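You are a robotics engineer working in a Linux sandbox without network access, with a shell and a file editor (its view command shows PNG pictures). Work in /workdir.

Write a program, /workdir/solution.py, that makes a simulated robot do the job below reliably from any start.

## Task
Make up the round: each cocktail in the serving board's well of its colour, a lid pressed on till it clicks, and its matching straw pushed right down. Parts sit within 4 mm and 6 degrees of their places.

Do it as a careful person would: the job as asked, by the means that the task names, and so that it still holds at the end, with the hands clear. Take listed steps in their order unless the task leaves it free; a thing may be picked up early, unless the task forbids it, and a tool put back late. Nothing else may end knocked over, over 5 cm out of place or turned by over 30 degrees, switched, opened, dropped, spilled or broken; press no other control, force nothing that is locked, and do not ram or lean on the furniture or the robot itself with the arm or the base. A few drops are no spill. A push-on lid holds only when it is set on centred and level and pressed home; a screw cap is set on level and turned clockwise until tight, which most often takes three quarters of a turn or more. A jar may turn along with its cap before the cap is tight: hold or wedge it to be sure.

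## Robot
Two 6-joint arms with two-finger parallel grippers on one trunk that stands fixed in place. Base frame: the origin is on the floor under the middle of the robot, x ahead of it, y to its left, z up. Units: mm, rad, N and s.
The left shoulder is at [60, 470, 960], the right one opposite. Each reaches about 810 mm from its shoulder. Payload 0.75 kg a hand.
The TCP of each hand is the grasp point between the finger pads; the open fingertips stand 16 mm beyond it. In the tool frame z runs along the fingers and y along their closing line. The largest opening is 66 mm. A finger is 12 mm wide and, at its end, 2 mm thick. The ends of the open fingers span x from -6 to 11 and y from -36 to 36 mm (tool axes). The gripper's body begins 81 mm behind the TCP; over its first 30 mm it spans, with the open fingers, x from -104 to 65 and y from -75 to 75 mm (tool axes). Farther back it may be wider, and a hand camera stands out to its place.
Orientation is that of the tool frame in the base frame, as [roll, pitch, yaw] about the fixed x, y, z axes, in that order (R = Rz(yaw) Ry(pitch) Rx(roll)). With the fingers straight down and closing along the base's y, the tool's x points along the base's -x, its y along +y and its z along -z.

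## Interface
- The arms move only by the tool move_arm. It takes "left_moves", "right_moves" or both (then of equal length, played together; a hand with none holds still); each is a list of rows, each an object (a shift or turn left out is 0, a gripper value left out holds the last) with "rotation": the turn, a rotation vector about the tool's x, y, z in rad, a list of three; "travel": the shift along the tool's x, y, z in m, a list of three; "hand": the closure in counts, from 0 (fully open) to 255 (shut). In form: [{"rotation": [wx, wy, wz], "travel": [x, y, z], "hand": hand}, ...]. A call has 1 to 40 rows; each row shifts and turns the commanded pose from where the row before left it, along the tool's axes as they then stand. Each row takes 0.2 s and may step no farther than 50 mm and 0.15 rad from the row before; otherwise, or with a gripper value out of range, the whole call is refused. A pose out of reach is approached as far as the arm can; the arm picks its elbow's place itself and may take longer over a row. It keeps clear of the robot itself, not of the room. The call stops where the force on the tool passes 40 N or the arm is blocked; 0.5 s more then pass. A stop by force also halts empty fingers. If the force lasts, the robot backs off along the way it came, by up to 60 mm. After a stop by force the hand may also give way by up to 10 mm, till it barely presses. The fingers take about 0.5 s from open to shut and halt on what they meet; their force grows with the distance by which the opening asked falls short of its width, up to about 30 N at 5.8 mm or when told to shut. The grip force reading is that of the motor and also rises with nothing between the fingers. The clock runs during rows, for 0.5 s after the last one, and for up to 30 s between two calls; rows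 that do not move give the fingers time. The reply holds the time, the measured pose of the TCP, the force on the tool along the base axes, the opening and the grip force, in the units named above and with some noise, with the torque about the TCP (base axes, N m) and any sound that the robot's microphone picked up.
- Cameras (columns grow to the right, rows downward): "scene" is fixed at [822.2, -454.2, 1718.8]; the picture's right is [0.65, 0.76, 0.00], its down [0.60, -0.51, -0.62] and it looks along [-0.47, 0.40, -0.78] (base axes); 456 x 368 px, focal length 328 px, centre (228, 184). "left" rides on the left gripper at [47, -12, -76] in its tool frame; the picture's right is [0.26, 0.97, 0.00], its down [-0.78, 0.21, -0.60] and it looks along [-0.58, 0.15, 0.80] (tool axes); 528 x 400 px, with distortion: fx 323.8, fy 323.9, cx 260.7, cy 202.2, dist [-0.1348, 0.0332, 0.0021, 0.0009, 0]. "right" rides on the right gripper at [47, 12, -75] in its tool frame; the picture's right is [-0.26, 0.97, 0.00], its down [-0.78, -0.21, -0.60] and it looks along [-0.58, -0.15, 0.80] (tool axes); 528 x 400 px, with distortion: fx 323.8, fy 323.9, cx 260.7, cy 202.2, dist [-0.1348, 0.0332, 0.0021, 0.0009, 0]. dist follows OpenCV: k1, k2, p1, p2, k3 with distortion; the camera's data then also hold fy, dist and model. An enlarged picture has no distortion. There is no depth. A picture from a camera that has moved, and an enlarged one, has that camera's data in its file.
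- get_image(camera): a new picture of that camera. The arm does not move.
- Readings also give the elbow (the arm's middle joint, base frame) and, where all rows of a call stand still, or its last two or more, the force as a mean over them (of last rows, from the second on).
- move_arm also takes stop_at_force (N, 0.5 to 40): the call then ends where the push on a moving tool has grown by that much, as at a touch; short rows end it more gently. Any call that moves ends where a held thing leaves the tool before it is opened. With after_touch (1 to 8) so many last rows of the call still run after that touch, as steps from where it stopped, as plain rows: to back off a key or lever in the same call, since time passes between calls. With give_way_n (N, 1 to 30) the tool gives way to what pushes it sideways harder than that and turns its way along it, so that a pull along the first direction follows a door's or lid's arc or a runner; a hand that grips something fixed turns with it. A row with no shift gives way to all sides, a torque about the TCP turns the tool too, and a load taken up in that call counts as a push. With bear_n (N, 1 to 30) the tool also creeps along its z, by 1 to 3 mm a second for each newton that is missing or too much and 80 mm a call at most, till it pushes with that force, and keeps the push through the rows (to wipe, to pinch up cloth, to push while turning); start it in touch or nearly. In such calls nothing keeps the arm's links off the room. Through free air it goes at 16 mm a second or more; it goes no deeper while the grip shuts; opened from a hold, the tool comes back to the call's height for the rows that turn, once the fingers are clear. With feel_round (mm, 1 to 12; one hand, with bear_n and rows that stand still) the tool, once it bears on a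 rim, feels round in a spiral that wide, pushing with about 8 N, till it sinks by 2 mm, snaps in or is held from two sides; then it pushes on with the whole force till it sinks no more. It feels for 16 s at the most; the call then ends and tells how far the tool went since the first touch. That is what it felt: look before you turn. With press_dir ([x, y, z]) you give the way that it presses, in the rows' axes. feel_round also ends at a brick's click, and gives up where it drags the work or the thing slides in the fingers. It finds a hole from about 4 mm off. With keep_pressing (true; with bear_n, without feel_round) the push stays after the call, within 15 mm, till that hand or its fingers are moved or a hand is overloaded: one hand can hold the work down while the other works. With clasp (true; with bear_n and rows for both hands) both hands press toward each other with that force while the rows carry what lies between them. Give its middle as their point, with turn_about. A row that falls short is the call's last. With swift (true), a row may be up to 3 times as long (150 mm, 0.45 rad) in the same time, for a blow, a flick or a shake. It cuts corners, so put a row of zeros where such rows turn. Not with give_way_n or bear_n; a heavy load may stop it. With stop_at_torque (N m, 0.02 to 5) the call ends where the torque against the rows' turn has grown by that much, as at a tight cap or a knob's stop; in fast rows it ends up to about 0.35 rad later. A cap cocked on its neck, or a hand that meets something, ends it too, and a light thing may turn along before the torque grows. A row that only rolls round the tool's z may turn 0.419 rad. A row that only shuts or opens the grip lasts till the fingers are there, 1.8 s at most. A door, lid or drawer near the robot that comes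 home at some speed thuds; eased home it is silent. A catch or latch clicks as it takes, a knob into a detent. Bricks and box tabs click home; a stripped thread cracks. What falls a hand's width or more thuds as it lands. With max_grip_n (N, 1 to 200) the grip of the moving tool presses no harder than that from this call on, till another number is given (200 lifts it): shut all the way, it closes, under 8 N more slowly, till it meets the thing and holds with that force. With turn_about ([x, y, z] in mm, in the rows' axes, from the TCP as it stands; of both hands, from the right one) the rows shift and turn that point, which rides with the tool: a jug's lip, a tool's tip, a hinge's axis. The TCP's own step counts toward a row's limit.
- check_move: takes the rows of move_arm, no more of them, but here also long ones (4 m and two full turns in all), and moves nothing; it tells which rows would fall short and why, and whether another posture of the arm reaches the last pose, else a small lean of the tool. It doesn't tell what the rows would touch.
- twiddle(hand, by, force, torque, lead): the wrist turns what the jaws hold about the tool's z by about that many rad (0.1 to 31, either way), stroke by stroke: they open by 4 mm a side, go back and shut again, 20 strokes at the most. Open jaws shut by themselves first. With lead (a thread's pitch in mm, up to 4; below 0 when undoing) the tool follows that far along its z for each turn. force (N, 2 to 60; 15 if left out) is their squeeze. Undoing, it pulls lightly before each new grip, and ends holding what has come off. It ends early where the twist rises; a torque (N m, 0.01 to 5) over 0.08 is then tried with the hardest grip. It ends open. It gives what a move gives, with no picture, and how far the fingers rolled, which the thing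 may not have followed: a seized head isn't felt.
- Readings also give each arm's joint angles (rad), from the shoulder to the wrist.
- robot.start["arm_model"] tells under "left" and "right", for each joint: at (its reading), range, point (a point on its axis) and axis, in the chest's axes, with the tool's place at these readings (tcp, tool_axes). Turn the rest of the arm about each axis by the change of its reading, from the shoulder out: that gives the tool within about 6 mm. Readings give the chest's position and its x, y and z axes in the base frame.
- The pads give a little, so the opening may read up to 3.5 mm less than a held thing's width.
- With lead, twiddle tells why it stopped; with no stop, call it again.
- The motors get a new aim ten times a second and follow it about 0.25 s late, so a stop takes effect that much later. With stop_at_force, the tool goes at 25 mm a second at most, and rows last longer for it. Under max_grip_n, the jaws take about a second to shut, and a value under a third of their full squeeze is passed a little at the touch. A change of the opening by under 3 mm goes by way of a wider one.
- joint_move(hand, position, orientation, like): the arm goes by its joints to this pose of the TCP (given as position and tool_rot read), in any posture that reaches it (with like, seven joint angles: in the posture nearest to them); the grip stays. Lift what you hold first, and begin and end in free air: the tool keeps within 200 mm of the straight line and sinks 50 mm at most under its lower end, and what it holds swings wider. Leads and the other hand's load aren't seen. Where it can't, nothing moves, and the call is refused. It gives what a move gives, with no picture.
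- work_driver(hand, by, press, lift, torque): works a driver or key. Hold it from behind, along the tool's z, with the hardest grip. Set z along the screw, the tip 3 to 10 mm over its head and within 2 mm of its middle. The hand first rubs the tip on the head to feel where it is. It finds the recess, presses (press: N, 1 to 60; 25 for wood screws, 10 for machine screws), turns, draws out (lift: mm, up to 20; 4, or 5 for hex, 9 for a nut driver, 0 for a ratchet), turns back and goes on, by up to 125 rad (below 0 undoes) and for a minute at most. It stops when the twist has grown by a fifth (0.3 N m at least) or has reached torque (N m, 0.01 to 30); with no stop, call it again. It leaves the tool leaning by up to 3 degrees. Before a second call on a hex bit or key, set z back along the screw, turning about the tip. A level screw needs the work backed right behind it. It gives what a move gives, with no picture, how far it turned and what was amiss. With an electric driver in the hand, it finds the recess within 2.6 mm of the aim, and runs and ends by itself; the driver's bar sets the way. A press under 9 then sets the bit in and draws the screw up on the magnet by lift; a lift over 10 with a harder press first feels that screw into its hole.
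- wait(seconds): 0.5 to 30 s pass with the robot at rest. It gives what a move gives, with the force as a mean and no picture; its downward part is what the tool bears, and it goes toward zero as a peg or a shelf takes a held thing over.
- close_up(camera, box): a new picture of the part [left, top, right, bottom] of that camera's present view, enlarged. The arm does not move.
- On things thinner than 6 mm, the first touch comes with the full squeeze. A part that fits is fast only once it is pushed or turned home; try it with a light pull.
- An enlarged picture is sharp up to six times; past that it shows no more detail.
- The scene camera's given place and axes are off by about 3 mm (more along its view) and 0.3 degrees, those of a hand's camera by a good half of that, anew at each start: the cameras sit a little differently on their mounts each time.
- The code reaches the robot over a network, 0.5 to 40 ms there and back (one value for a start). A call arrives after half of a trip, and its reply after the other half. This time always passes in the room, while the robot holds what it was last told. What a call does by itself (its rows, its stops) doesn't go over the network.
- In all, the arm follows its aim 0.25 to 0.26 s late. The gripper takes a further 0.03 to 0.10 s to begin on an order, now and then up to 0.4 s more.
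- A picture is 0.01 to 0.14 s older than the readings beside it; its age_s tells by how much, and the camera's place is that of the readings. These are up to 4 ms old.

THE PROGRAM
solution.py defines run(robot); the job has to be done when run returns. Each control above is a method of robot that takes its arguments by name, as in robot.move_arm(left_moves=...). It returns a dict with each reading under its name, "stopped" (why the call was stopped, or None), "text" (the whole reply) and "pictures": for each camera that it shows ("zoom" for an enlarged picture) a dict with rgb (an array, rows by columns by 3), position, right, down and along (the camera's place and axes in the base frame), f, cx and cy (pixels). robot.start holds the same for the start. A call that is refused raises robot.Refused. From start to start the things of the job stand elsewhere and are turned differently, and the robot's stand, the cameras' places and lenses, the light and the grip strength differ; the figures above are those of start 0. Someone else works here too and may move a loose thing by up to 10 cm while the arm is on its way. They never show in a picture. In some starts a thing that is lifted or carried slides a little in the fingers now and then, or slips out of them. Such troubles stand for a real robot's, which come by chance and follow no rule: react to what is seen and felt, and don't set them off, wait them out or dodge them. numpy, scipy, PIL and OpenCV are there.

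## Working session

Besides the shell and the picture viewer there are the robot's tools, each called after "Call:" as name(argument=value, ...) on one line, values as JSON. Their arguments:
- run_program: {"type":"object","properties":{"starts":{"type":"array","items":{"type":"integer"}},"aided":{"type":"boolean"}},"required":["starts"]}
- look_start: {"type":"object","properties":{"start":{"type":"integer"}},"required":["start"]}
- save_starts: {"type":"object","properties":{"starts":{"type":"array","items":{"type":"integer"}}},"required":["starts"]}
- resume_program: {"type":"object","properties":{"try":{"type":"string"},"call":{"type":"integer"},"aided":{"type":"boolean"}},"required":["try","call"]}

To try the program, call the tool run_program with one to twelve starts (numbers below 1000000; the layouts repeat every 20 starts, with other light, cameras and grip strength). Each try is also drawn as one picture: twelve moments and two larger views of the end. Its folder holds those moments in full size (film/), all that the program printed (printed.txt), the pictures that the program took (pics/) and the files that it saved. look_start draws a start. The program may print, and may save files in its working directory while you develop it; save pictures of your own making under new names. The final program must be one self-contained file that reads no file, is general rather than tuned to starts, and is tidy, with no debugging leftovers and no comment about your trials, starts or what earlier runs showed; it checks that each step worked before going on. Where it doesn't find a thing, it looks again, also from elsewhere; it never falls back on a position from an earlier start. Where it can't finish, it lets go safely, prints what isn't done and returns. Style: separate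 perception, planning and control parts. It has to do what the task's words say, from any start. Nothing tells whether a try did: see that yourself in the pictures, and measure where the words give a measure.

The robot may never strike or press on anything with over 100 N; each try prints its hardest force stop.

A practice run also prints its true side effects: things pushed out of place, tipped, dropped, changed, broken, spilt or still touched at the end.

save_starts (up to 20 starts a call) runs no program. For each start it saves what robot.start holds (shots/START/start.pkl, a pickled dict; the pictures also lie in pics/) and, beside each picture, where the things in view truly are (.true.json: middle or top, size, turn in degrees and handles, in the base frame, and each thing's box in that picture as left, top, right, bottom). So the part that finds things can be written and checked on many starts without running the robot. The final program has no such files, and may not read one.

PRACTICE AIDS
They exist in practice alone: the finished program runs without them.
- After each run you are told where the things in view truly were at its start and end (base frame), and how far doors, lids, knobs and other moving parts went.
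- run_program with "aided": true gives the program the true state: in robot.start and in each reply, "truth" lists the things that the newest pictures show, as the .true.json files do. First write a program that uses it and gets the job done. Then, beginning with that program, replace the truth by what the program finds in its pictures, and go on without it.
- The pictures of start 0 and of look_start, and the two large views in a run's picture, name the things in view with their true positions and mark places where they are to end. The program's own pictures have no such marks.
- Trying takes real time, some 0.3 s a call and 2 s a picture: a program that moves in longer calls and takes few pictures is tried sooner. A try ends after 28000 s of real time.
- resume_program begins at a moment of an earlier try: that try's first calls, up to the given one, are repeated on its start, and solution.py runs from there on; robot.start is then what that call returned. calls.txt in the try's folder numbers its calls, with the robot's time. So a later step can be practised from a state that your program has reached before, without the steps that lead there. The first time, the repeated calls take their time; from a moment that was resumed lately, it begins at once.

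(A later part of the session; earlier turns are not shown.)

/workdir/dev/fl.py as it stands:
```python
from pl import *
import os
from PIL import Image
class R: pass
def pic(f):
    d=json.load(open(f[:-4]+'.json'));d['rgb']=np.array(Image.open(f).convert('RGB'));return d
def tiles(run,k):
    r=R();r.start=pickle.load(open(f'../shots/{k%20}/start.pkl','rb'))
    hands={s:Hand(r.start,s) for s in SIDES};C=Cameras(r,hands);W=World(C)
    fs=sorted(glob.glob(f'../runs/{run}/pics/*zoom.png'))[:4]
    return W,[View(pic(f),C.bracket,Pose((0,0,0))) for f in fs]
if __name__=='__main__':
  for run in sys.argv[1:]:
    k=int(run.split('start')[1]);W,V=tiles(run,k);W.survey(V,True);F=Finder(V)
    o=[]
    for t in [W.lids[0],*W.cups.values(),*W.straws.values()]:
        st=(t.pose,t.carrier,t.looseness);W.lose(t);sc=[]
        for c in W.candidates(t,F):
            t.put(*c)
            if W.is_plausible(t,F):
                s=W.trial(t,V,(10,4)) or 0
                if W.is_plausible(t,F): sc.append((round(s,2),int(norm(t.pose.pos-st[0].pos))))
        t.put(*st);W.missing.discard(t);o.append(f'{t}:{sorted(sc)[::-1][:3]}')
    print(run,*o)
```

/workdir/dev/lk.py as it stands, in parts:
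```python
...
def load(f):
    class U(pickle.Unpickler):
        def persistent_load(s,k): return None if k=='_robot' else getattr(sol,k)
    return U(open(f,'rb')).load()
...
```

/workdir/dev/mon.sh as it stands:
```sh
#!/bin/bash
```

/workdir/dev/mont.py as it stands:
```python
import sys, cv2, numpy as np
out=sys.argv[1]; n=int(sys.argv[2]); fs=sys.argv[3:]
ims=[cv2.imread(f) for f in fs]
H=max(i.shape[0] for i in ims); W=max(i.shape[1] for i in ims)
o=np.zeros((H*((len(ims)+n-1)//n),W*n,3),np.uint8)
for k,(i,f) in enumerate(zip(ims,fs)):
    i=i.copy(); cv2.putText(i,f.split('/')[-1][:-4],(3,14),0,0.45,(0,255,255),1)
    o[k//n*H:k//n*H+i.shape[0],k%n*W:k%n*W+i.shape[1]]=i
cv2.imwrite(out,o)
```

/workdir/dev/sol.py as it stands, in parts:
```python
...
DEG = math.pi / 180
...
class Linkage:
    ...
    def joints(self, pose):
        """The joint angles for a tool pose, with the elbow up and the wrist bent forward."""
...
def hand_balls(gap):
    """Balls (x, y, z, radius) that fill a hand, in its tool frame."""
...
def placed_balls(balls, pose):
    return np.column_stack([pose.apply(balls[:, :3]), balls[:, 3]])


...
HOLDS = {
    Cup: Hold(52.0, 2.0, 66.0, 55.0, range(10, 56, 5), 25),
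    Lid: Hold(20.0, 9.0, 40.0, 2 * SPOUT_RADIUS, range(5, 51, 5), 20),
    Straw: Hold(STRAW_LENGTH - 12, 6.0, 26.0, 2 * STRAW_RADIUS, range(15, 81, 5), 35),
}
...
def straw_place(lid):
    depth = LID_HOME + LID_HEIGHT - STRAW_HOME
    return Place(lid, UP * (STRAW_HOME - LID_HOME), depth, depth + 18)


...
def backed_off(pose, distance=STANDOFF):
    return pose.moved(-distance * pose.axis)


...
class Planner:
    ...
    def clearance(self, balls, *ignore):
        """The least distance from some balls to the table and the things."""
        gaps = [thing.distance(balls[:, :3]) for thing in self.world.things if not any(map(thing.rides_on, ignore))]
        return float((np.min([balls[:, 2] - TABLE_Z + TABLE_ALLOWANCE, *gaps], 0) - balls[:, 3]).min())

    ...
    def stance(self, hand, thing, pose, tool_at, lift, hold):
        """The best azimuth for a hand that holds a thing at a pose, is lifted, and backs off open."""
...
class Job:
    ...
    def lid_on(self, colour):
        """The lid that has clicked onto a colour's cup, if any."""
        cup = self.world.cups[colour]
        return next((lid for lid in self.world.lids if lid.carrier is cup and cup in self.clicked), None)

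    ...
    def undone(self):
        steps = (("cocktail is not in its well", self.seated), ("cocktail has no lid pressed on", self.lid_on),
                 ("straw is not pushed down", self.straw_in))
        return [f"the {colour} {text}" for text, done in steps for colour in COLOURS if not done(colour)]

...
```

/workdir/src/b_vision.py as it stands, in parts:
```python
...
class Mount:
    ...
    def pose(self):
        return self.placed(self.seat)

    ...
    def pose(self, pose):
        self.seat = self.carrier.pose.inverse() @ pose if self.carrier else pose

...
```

View /workdir/view/a.png

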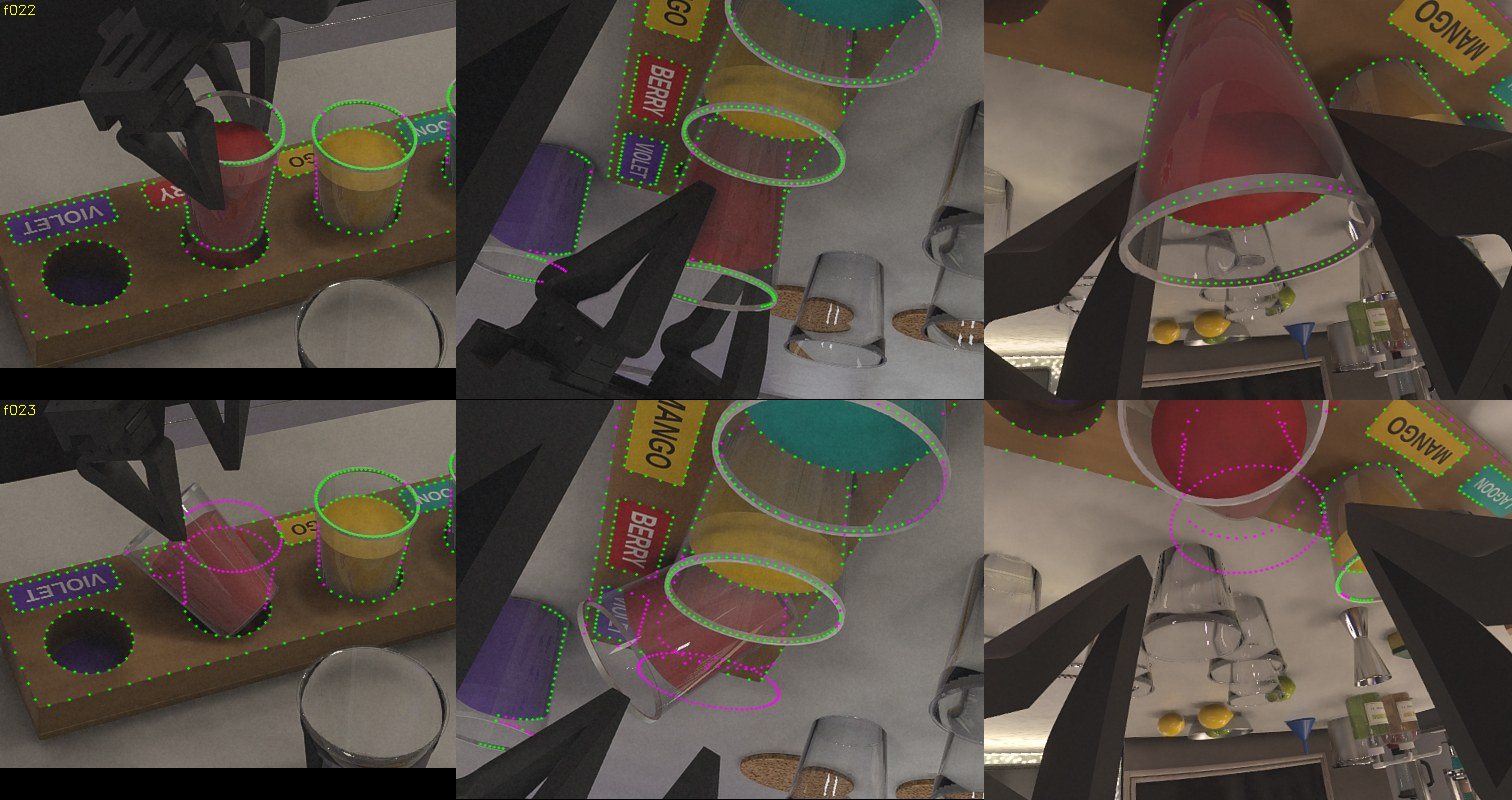

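```bash
cd /workdir; grep -B12 -A3 "sunk False" runs/017_start19/log.txt | cut -c1-190; for k in 17 27; do grep -B7 -A2 "sunk False" runs/017_start$k/log.txt | cut -c1-190; done; grep -B3 -A4 "slide -23" runs/017_start15/log.txt | cut -c1-190; grep -B4 -A1 TROUBLE runs/017_start21/log.txt | cut -c1-150; grep "PICK.*straw" runs/017_start18/log.txt; tail -4 runs/017_start18/log.txt | cut -c1-200
```

```text
 136.4  look f14 ok red cup [ 381.6 -517.1  889. ] ln0.0 T[4.4 5.1 0. ]/0 m0.95/120
 139.4  look f15 ok red cup [ 381.6 -517.   889. ] ln0.0 T[4.4 5.  0. ]/0 m0.87/127
 150.8  look f16 ok red cup [ 383.7 -150.6  986.6] ln0.7 T[1.3 5.6 0.4]/1 m0.98/92,0.93/73,0.98/98 board [ 369.1 -103.6  864.2] ln0.0 T[ 1.9  5.6 -0.2]/0 m0.93/160,0.99/136,0.94/62
 154.9  look f17 ok red cup [ 382.5 -144.9  928.6] ln0.5 T[1.5 5.9 0.4]/0 m0.90/92,0.89/71,0.97/97 board [ 369.1 -103.7  864.2] ln0.0 T[ 1.9  5.7 -0.2]/0 m0.90/110,1.00/104,0.94/67
 154.9   sink from [ 0.8  1.7 33.4] gap 51.8 pinch 51.5
 156.9    moved [ 0.4  0.3 29.4] [0.4 0.6 0.7]
 157.8    moved [-1.2 -0.7 24.6] [1.3 0.7 2.7]
 158.7    moved [-1.  -1.2 21.8] [-4.9 -4.5 -1.6]
 159.7    moved [-1.1 -1.1 23.6] [-2.3 -0.6 -2.6]
 160.6    moved [-0.6 -0.8 23.9] [-3.5 -4.6 -0.7]
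 162.1    moved [ 3.3  1.1 17.6] [-0.5 -0.8  5.7]
 163.3    moved [ 6.3  5.4 16.6] [-2.8 -4.3 19.8]
 163.3   sunk False [ 6.3  5.4 16.6] 
 166.8  look f18 ok red cup [ 386.4 -145.5  991.1] ln1.2 T[ 0.6  4.5 -0.1]/4 m0.87/91,0.60/73,0.52/97 board [ 365.4 -105.9  864.2] ln0.0 T[-0.4  3.9 -0.2]/0 m0.87/152,0.58/125,0.87/46
 171.9  look f19 ok red cup [ 377.4 -148.4  927.5] ln1.4 T[-0.4  4.4 -0.5]/3 m0.75/93,0.70/70,0.48/97 board [ 365.  -106.4  864.2] ln0.0 T[ 0.   4.4 -0.2]/0 m0.91/106,0.99/91,0.91/69
 171.9   sink from [-0.1  0.2 32.3] gap 51.5 pinch 51.8
 525.2  look f58 ok red straw [427.  324.  926.6] ln0.7 T[-3.   1.  -0.6]/0 m0.92/37
 537.6  look f59 ok red straw [ 384.2 -134.2 1051.8] ln0.6 T[-4.2  1.2 -1.8]/1 m0.57/63,1.00/20,0.90/71 lid [ 390.  -133.3  940.9] ln0.2 T[-5.   1.3 -0.9]/0 m0.90/132,0.00/0,0.92/136
 541.0  look f60 ok red straw [ 390.1 -133.5 1032.6] ln0.2 T[-5.1  1.5 -1.6]/0 m0.57/63,1.00/20,0.89/71 lid [ 390.1 -133.3  940.9] ln0.1 T[-5.1  1.3 -0.9]/0 m0.85/124,0.00/0,0.92/131
 541.0   sink from [  0.2  -0.3 102.1] gap 6.2 pinch 127.7
 543.3    moved [ 1.6  0.4 92.9] [ 2.9 -4.6  2.8]
 544.2    moved [-0.   1.5 93.5] [-3.5  6.3 -2.6]
 545.8    moved [-0.8 -2.1 91.9] [  6.9 -12.9   2.5]
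 545.8   sunk False [-0.8 -2.1 91.9] 
 548.3  look f61 ok red straw [ 391.3 -134.6 1052.6] ln0.3 T[-5.3  1.6 -1.6]/1 m0.56/66,1.00/21,0.88/73 lid [ 390.1 -133.3  940.9] ln0.1 T[-5.1  1.3 -0.9]/0 m0.86/132,0.00/0,0.90/136
 551.3  look f62 ok red straw [ 388.8 -133.1 1033.9] ln0.3 T[-4.8  1.1 -1.9]/1 m0.55/65,1.00/21,0.91/70 lid [ 390.  -133.4  940.9] ln0.1 T[-5.   1.4 -0.9]/0 m0.85/126,0.00/0,0.90/134
 462.1   sink from [  0.1  -0.4 103.3] gap 6.4 pinch 127.5
 464.8    moved [-0.3 -0.6 97.6] [-0.5  1.8  1. ]
 465.7    moved [-0.4  1.4 94.2] [-6.3  8.5 -3.4]
 466.6    moved [-0.3  1.3 94.3] [-3.8  6.9 -3.1]
 467.6    moved [-0.3  1.1 94.4] [-5.1  9.2 -3.7]
 468.5    moved [-0.3  1.  94.6] [-5.3  8.8 -3.1]
 470.3    moved [ 1.5 -1.8 90.7] [ 5.  -7.5  2. ]
 470.3   sunk False [ 1.5 -1.8 90.7] 
 472.9  look f53 ok red straw [ 410.1  -37.2 1049.2] ln0.3 T[-6.1  6.2 -2.2]/1 m1.00/68,1.00/27,1.00/67 lid [410.4 -36.7 940.9] ln0.1 T[-6.4  5.7 -0.9]/0 m0.93/136,0.00/0,0.99/103
 475.3  look f54 ok red straw [ 411.1  -37.5 1035.6] ln0.5 T[-6.1  6.5 -1.6]/0 m1.00/67,1.00/27,0.99/67 lid [410.4 -36.7 940.9] ln0.2 T[-6.4  5.7 -0.9]/0 m0.93/136,0.00/0,0.99/103
 467.2 PICK left red straw cost 4.2 tilt 45 az -72 h 128.0 to lid [358.2 -97.9 860.1] True
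 480.3  look f53 ok red straw [417.  459.1 926. ] ln0.5 T[ 3.  -1.1 -0. ]/0 m1.00/44
 484.4  look f54 ok red straw [417.1 458.4 926.1] ln0.6 T[ 2.9 -0.4 -0.1]/0 m1.00/40
 500.4   slide -23.0
 500.4  look f55 ok red straw [ 352.5  -97.3 1030.4] ln1.1 T[ 1.5  0.3 21.6]/1 m0.75/81,0.79/29,0.84/45 lid [358.1 -97.6 940.6] ln0.1 T[ 1.9 -0.4 -0.6]/0 m0.92/119,0.00/0,0.88/68
 503.1   slide 21.0
 503.1  look f56 ok red straw [ 357.4  -97.7 1056.3] ln0.2 T[ 1.6 -0.3 -1.3]/0 m0.93/70,0.96/25,1.00/57 lid [358.2 -97.5 940.5] ln0.1 T[ 1.8 -0.5 -0.5]/0 m0.93/124,0.00/0,0.81/69
 506.9  look f57 ok red straw [ 358.4  -97.5 1034. ] ln0.4 T[ 1.6 -0.5 -1. ]/1 m0.91/70,0.96/25,0.96/54 lid [358.2 -97.6 940.5] ln0.1 T[ 1.8 -0.4 -0.5]/0 m0.93/120,0.00/0,0.78/68
 489.3   placed [ 0.3 -0.3 -0.2] holds True
 501.6 PICK left red straw cost 12.0 tilt 80 az -82 h 128.0 to lid [ 483.4 -145.9  860.4] True
 512.7  look f57 ok red straw [461.7 385.7 926.3] ln0.4 T[ 1.3 -4.7 -0.3]/0 m0.75/28 [lid 0.33/91]
 515.3    TEXT ['stops so far: 1, the hardest at 40 N', 'stopped in row 2 (left hand): the force on the tool passed its limit at 40 N (the readings ar
 515.3 TROUBLE the left arm was stopped: stopped in row 2 (left hand): the force on the tool passed its limit at 40 N (the readings are from after the
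 516.4    TEXT ['stops so far: 1, the hardest at 40 N']
 355.0 PICK left red straw cost 3.4 tilt 35 az 32 h 128.0 to lid [344.8 -47.6 860.3] True
 404.5 PICK left teal straw cost 0.1 tilt 35 az 8 h 128.0 to lid [364.4 124.5 860.7] True
 485.8 REGROUP []
 485.8  survey f56 missing [] 0.68 0.97 0.62 0.50 0.74 0.75 0.88 0.89 0.86 0.90 0.75 0.95 0.94 1.00
 485.8  look f57 ok
 485.8 END real 953 cpu 137 pics 124
```

```bash
cd /workdir/dev; cat > d18.py <<'EOF'
from lk import *
J=load(sorted(glob.glob('../runs/017_start18/ck*.pkl'))[-1]);W=J.world;P=J.planner
for t in W.all: print(t,t.pose.pos,round(t.pose.lean/DEG,1),t.carrier,t in W.missing,end=' | ')
print(J.setbacks,J.undone())
h=J.hands['left']
for c in('yellow','purple'):
    t=W.straws[c];pl=straw_place(J.lid_on(c));hold=HOLDS[Straw]
    print(c,[round(P.stance(h,t,t.pose,lambda a:hold.tool(t.pose,a,k*DEG),45,hold)[0],1) for k in hold.tilts])
    print(c,[round(P.stance(h,t,pl.pose,lambda a:hold.tool(pl.pose,a,k*DEG),100,hold)[0],1) for k in hold.tilts])
    for a in(-60,-30,0,30,60):
        tool=hold.tool(t.pose,a*DEG,25*DEG);print(a,[(h.linkage.joints(p)/DEG).round() for p in(tool,backed_off(tool))],round(P.clearance(placed_balls(hand_balls(26),tool),t),1))
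print(h.linkage.limits.T/DEG)
EOF
python d18.py; cd ..; python dev/mont.py view/a.png 1 runs/017_start15/f055.jpg runs/017_start21/f057.jpg; grep -h "^1[3-9]" /tmp/mock.txt | cut -c1-260
```

```text
board [338.1  -2.4 850.1] 0.0 None False | stand [313.3 453.4 850. ] 0.0 None False | purple cup [ 333.8 -133.2  855.6] 0.4 board False | red cup [343.9 -47.7 855.9] 0.1 board False | yellow cup [352.8  39.7 856.2] 0.6 board False | teal cup [364.6 123.6 856.2] 0.4 board False | lid [363.9 124.3 928.9] 0.1 teal cup False | lid [344.6 -48.2 928.7] 0.1 red cup False | lid [ 333.9 -133.3  928.7] 0.4 purple cup False | lid [353.5  39.3 928.8] 0.1 yellow cup False | purple straw [271.9 425.8 855.8] 2.6 stand False | red straw [344.6 -47.9 860.4] 0.2 lid False | yellow straw [269.5 429.6 856.2] 0.4 stand False | teal straw [363.3 125.3 860.3] 0.2 lid False | Counter() ['the purple straw is not pushed down', 'the yellow straw is not pushed down']
yellow [inf, inf, inf, inf, inf, inf, inf, inf, inf, inf, inf, inf, inf, inf]
yellow [0.6, 0.0, 0.0, 0.0, 0.0, 0.0, 0.2, np.float64(0.2), 0.4, 0.4, np.float64(0.2), np.float64(0.2), 0.2, 0.2]
-60 [array([ 11., -24., 127., -25.,  70.,  78.]), array([ 19., -27., 119., -25.,  83.,  81.])] 1.9
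-30 [array([  0., -32., 131., -14.,  59.,  36.]), array([  6., -37., 124., -15.,  73.,  38.])] 6.6
0 [array([-18., -33., 132.,   9.,  57., -22.]), array([-22., -39., 124.,  10.,  71., -24.])] 6.3
30 [array([-32., -26., 128.,  24.,  67., -69.]), array([-40., -30., 121.,  24.,  81., -72.])] 2.0
60 [array([ -35.,  -17.,  122.,   26.,   77., -101.]), array([ -41.,  -18.,  114.,   25.,   89., -103.])] -1.3
purple [inf, inf, inf, inf, inf, inf, inf, inf, inf, inf, inf, inf, inf, inf]
purple [inf, inf, inf, inf, inf, inf, 3.1, 0.6, 0.4, np.float64(0.2), np.float64(0.4), np.float64(0.4), np.float64(0.3), 0.4]
-60 [array([ 10., -20., 124., -25.,  71.,  77.]), array([ 17., -23., 116., -24.,  83.,  78.])] 1.2
-30 [array([  0., -28., 129., -15.,  60.,  35.]), array([  5., -32., 121., -15.,  74.,  37.])] 5.1
0 [array([-16., -29., 129.,   7.,  58., -19.]), array([-19., -34., 122.,   7.,  71., -20.])] 5.5
30 [array([-29., -23., 126.,  21.,  67., -65.]), array([-35., -26., 118.,  21.,  80., -67.])] 1.3
60 [array([-32., -14., 120.,  24.,  78., -97.]), array([-38., -15., 111.,  23.,  89., -99.])] -1.3
[[-175.   -92.8   -9.2 -175.  -105.  -175. ]
 [ 175.    81.2  166.8  175.   126.   175. ]]
13 RtC1 RyC0 RrC0 RpC0 RL5 LL3 LL2 LL2 LrS*11 RrS6 LpS*11 RpS6 LyS0 LtS0 [] 412s 205c cpu43 | arms 10@314 hand:clutter 52@68plastic cup#36 hand:thing 6@149purple cup#4 held:Cup 22@55 held:Lid 18@204 held:Straw 18@323 reach 12@140 wrist 17@271
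14 RtC0 RyC0 RrC0 RpC0 RL3 LL*6 RL2 LL*6 RL2 LL3 LrS*13 RrS6 LpS*12 RpS6 LyS2 LtS0 [] 461s 240c cpu52 | arms 19@315 hand:clutter 62@70plastic cup#30 hand:thing 3@300teal straw#35 held:Cup 22@56 held:Lid 18@200 held:Straw 25@351 reach 28@31 wrist 21@422
15 RtC1 RyC0 RrC0 RpC0 RL4 LL3 LL2 LL3 LpS8 LrS5 LyS0 LtS0 [] 388s 190c cpu31 | arms 51@75 hand:clutter 63@69plastic cup#30 hand:thing 6@144purple cup#4 held:Cup 22@55 held:Lid 18@198 held:Straw 19@248 reach 13@30 wrist 26@266
```

View /workdir/view/a.png

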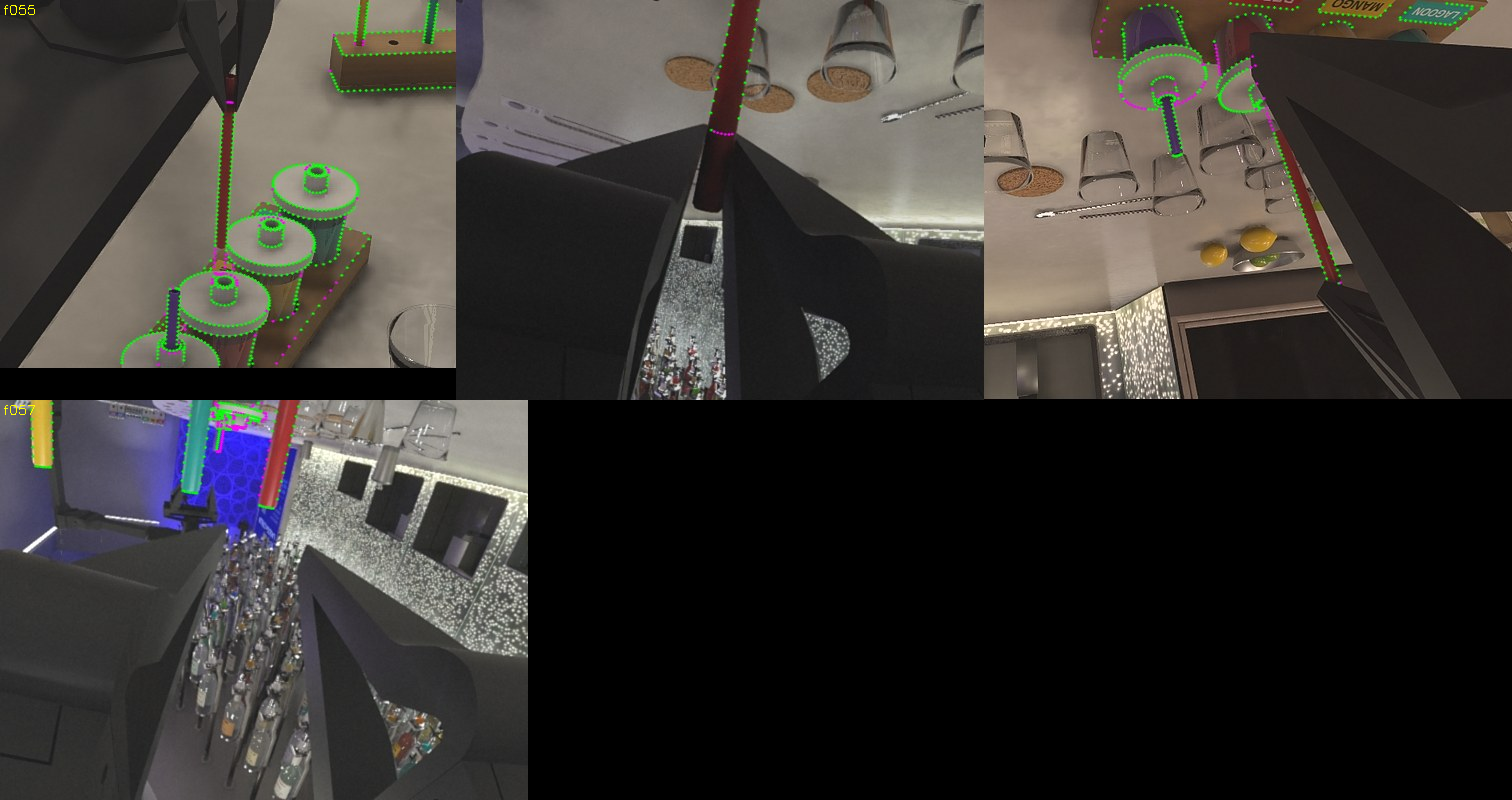

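```bash
cd /workdir; ls; wc -l src/*.py; ps aux | grep mon.sh | head; cat src/a_head.py
```

```text
dev
pics
runs
shots
solution.py
src
src_v2
start0
view
  188 src/a_head.py
  579 src/b_vision.py
  140 src/c_hand.py
  298 src/d_find.py
  354 src/f_plan.py
  108 src/g_control.py
  348 src/h_job.py
 2015 total
agent     3909  0.0  0.1   5392  4220 ?        S    04:09   0:00 /bin/bash ./mon.sh
agent     4682  0.0  0.0   4320  2668 ?        S    04:35   0:00 grep mon.sh
"""Make up a round of cocktails: cups into their wells, lids pressed on, straws pushed down.

The file has four parts: geometry, perception, planning and control; the job at the end
ties them together. Lengths are in mm, angles in rad, all in the base frame.
"""
import itertools
import math
from collections import Counter
from dataclasses import dataclass, replace

import cv2
import numpy as np
from scipy.linalg import block_diag
from scipy.spatial.distance import cdist
from scipy.spatial.transform import Rotation

# ======================================================================================
# Geometry
# ======================================================================================

UP = np.array([0.0, 0.0, 1.0])
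DEG = math.pi / 180
SIDES = ("left", "right")

TABLE_Z = 850.0
BOARD_SIZE = (344.0, 100.0, 28.0)
WELL_PITCH, WELL_OFFSET, WELL_RADIUS, WELL_FLOOR = 86.1, 11.2, 25.5, 6.0
LABEL_SIZE, LABEL_OFFSET, LABEL_RISE = (64.3, 22.3), -33.8, 0.6
CUP_HEIGHT, CUP_RIM_RADIUS, CUP_FOOT_RADIUS = 78.0, 30.4, 22.5
DRINK_FLOOR, DRINK_LEVEL, DRINK_RADII = 2.5, 58.5, (21.3, 26.8)
LID_RADIUS, LID_SKIRT, LID_HEIGHT, SPOUT_RADIUS, SPOUT_MOUTH = 34.0, 9.1, 24.3, 9.15, 6.4
STRAW_LENGTH, STRAW_RADIUS = 140.0, 4.0
LID_HOME, STRAW_HOME = 72.3, 4.0  # heights of their feet above the cup's foot
STAND_SIZE, STAND_PITCH, STAND_FLOOR = (144.0, 44.0, 40.0), 34.0, 6.0

FULL_GAP = 66.0
# Corners of the open finger on the tool's +y side, from its back over the tip to its front.
FINGER_CORNERS = ((14.7, 46.1, -14.0), (8.15, 33.4, 17.2), (-1.75, 33.0, 16.0), (-17.45, 37.15, -30.0))
# Cuts across a finger: z, the least and the greatest x, and its thickness.
FINGER_SLICES = ((14, -3, 9, 3), (10, -4, 10, 5), (4, -6, 11, 8), (-3, -8, 13, 11), (-12, -12, 15, 15),
                 (-24, -16, 18, 21), (-39, -20, 21, 26), (-57, -26, 26, 28))


def unit(v):
    v = np.asarray(v, float)
    return v / np.maximum(np.linalg.norm(v, axis=-1, keepdims=True), 1e-12)


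def norm(v):
    return float(np.linalg.norm(v))


def rotation(vector):
    return cv2.Rodrigues(np.asarray(vector, float))[0]


def rotation_vector(matrix):
    return Rotation.from_matrix(matrix).as_rotvec()


def turn_between(a, b):
    """The rotation vector of the shortest turn that takes direction a to direction b."""
    cross = np.cross(unit(a), unit(b))
    return unit(cross) * math.atan2(norm(cross), float(unit(a) @ unit(b)))


def heading(angle):
    return np.array([math.cos(angle), math.sin(angle), 0.0])


def bearing(v):
    return math.atan2(v[1], v[0])


def flat(v):
    return np.asarray(v, float) * [1, 1, 0]


class Pose:
    """A rigid placement: where a frame's origin is and how its axes lie."""

    def __init__(self, pos, rot=None):
        self.pos = np.array(pos, float)
        self.rot = np.eye(3) if rot is None else np.array(rot, float)

    def __matmul__(self, other):
        return Pose(self.apply(other.pos), self.rot @ other.rot)

    def apply(self, points):
        return np.asarray(points, float) @ self.rot.T + self.pos

    def local(self, points):
        return (np.asarray(points, float) - self.pos) @ self.rot

    def inverse(self):
        return Pose(-self.rot.T @ self.pos, self.rot.T)

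    def moved(self, shift=(0, 0, 0), turn=(0, 0, 0), about=None):
        """This pose turned about a point (its own origin by default), then shifted."""
        about = self.pos if about is None else np.asarray(about, float)
        spin = rotation(turn)
        return Pose(about + spin @ (self.pos - about) + shift, spin @ self.rot)

    def step_to(self, other):
        """The shift and the turn, as six numbers, that take this pose to the other."""
        return np.r_[other.pos - self.pos, rotation_vector(other.rot @ self.rot.T)]

    @property
    def axis(self):
        return self.rot[:, 2]

    @property
    def lean(self):
        return math.acos(min(1.0, max(-1.0, self.rot[2, 2])))

    @property
    def lies(self):
        return self.lean > 45 * DEG

    def toward(self, other, share):
        step = self.step_to(other) * share
        return self.moved(step[:3], step[3:])


def skew(v):
    return np.cross(np.eye(3), v)


def hand_axes(azimuth, tilt):
    """Tool axes whose fingers point down, raised by the tilt toward the azimuth, and close level."""
    return rotation(UP * azimuth) @ rotation([0, math.pi - tilt, 0])


def azimuth_of(tool):
    return bearing(np.cross(tool.rot[:, 1], UP))


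def first(option):
    return option[0]


class Linkage:
    """The geometry of an arm: waist, shoulder, elbow, and a wrist that rolls, bends and rolls."""

    AXES = np.eye(3)[[2, 1, 1, 2, 1, 2]]

    def __init__(self, start, side):
        model = start["arm_model"][side]
        shoulder, elbow, wrist = np.array(model["point"])[[1, 3, 5]]
        chest = Pose(start["chest position"], Rotation.from_matrix(np.transpose(start["chest axes"])).as_matrix())
        self.base = chest @ Pose(shoulder)
        self.upper, self.fore, self.hand = norm(elbow - shoulder), norm(wrist - elbow), norm(model["tcp"] - wrist)
        self.limits = np.delete(model["range"], 2, 0)
        crank = turn_between(UP, elbow - shoulder) @ model["axis"][1] - model["at"][1]
        self.limits[1:3] += [[crank], [-crank]]

    def frames(self, joints):
        """The frame at the far end of each joint's link; the last is the tool's."""
        frames = [self.base]
        for axis, angle, length in zip(self.AXES, joints, (0, self.upper, self.fore, 0, self.hand, 0)):
            turn = rotation(axis * angle)
            frames.append(frames[-1] @ Pose(turn[:, 2] * length, turn))
        return frames[1:]

    def tool(self, joints):
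        return self.frames(joints)[-1]

    def jacobian(self, joints):
        frames = self.frames(joints)
        axes = np.array([frame.rot @ axis for frame, axis in zip(frames, self.AXES)])
        pivots = np.array([frame.pos for frame in [self.base] + frames[:-1]])
        return np.hstack([np.cross(axes, frames[-1].pos - pivots), axes]).T

    def spare_reach(self, pose):
        return self.upper + self.fore - norm(pose.pos - self.hand * pose.axis - self.base.pos)

    def joints(self, pose):
        """The joint angles for a tool pose, with the elbow up and the wrist bent forward."""
        local = self.base.inverse() @ pose
        wrist = local.pos - self.hand * local.axis
        elbow = math.acos(np.clip((wrist @ wrist - self.upper ** 2 - self.fore ** 2)
                                  / (2 * self.upper * self.fore), -1, 1))
        shoulder = (math.atan2(norm(wrist[:2]), wrist[2])
                    - math.atan2(self.fore * math.sin(elbow), self.upper + self.fore * math.cos(elbow)))
        rest = (rotation(UP * bearing(wrist)) @ rotation([0, shoulder + elbow, 0])).T @ local.rot
        return np.array([bearing(wrist), shoulder, elbow, bearing(rest[:, 2]),
                         math.acos(np.clip(rest[2, 2], -1, 1)), math.atan2(rest[2, 1], -rest[2, 0])])
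```

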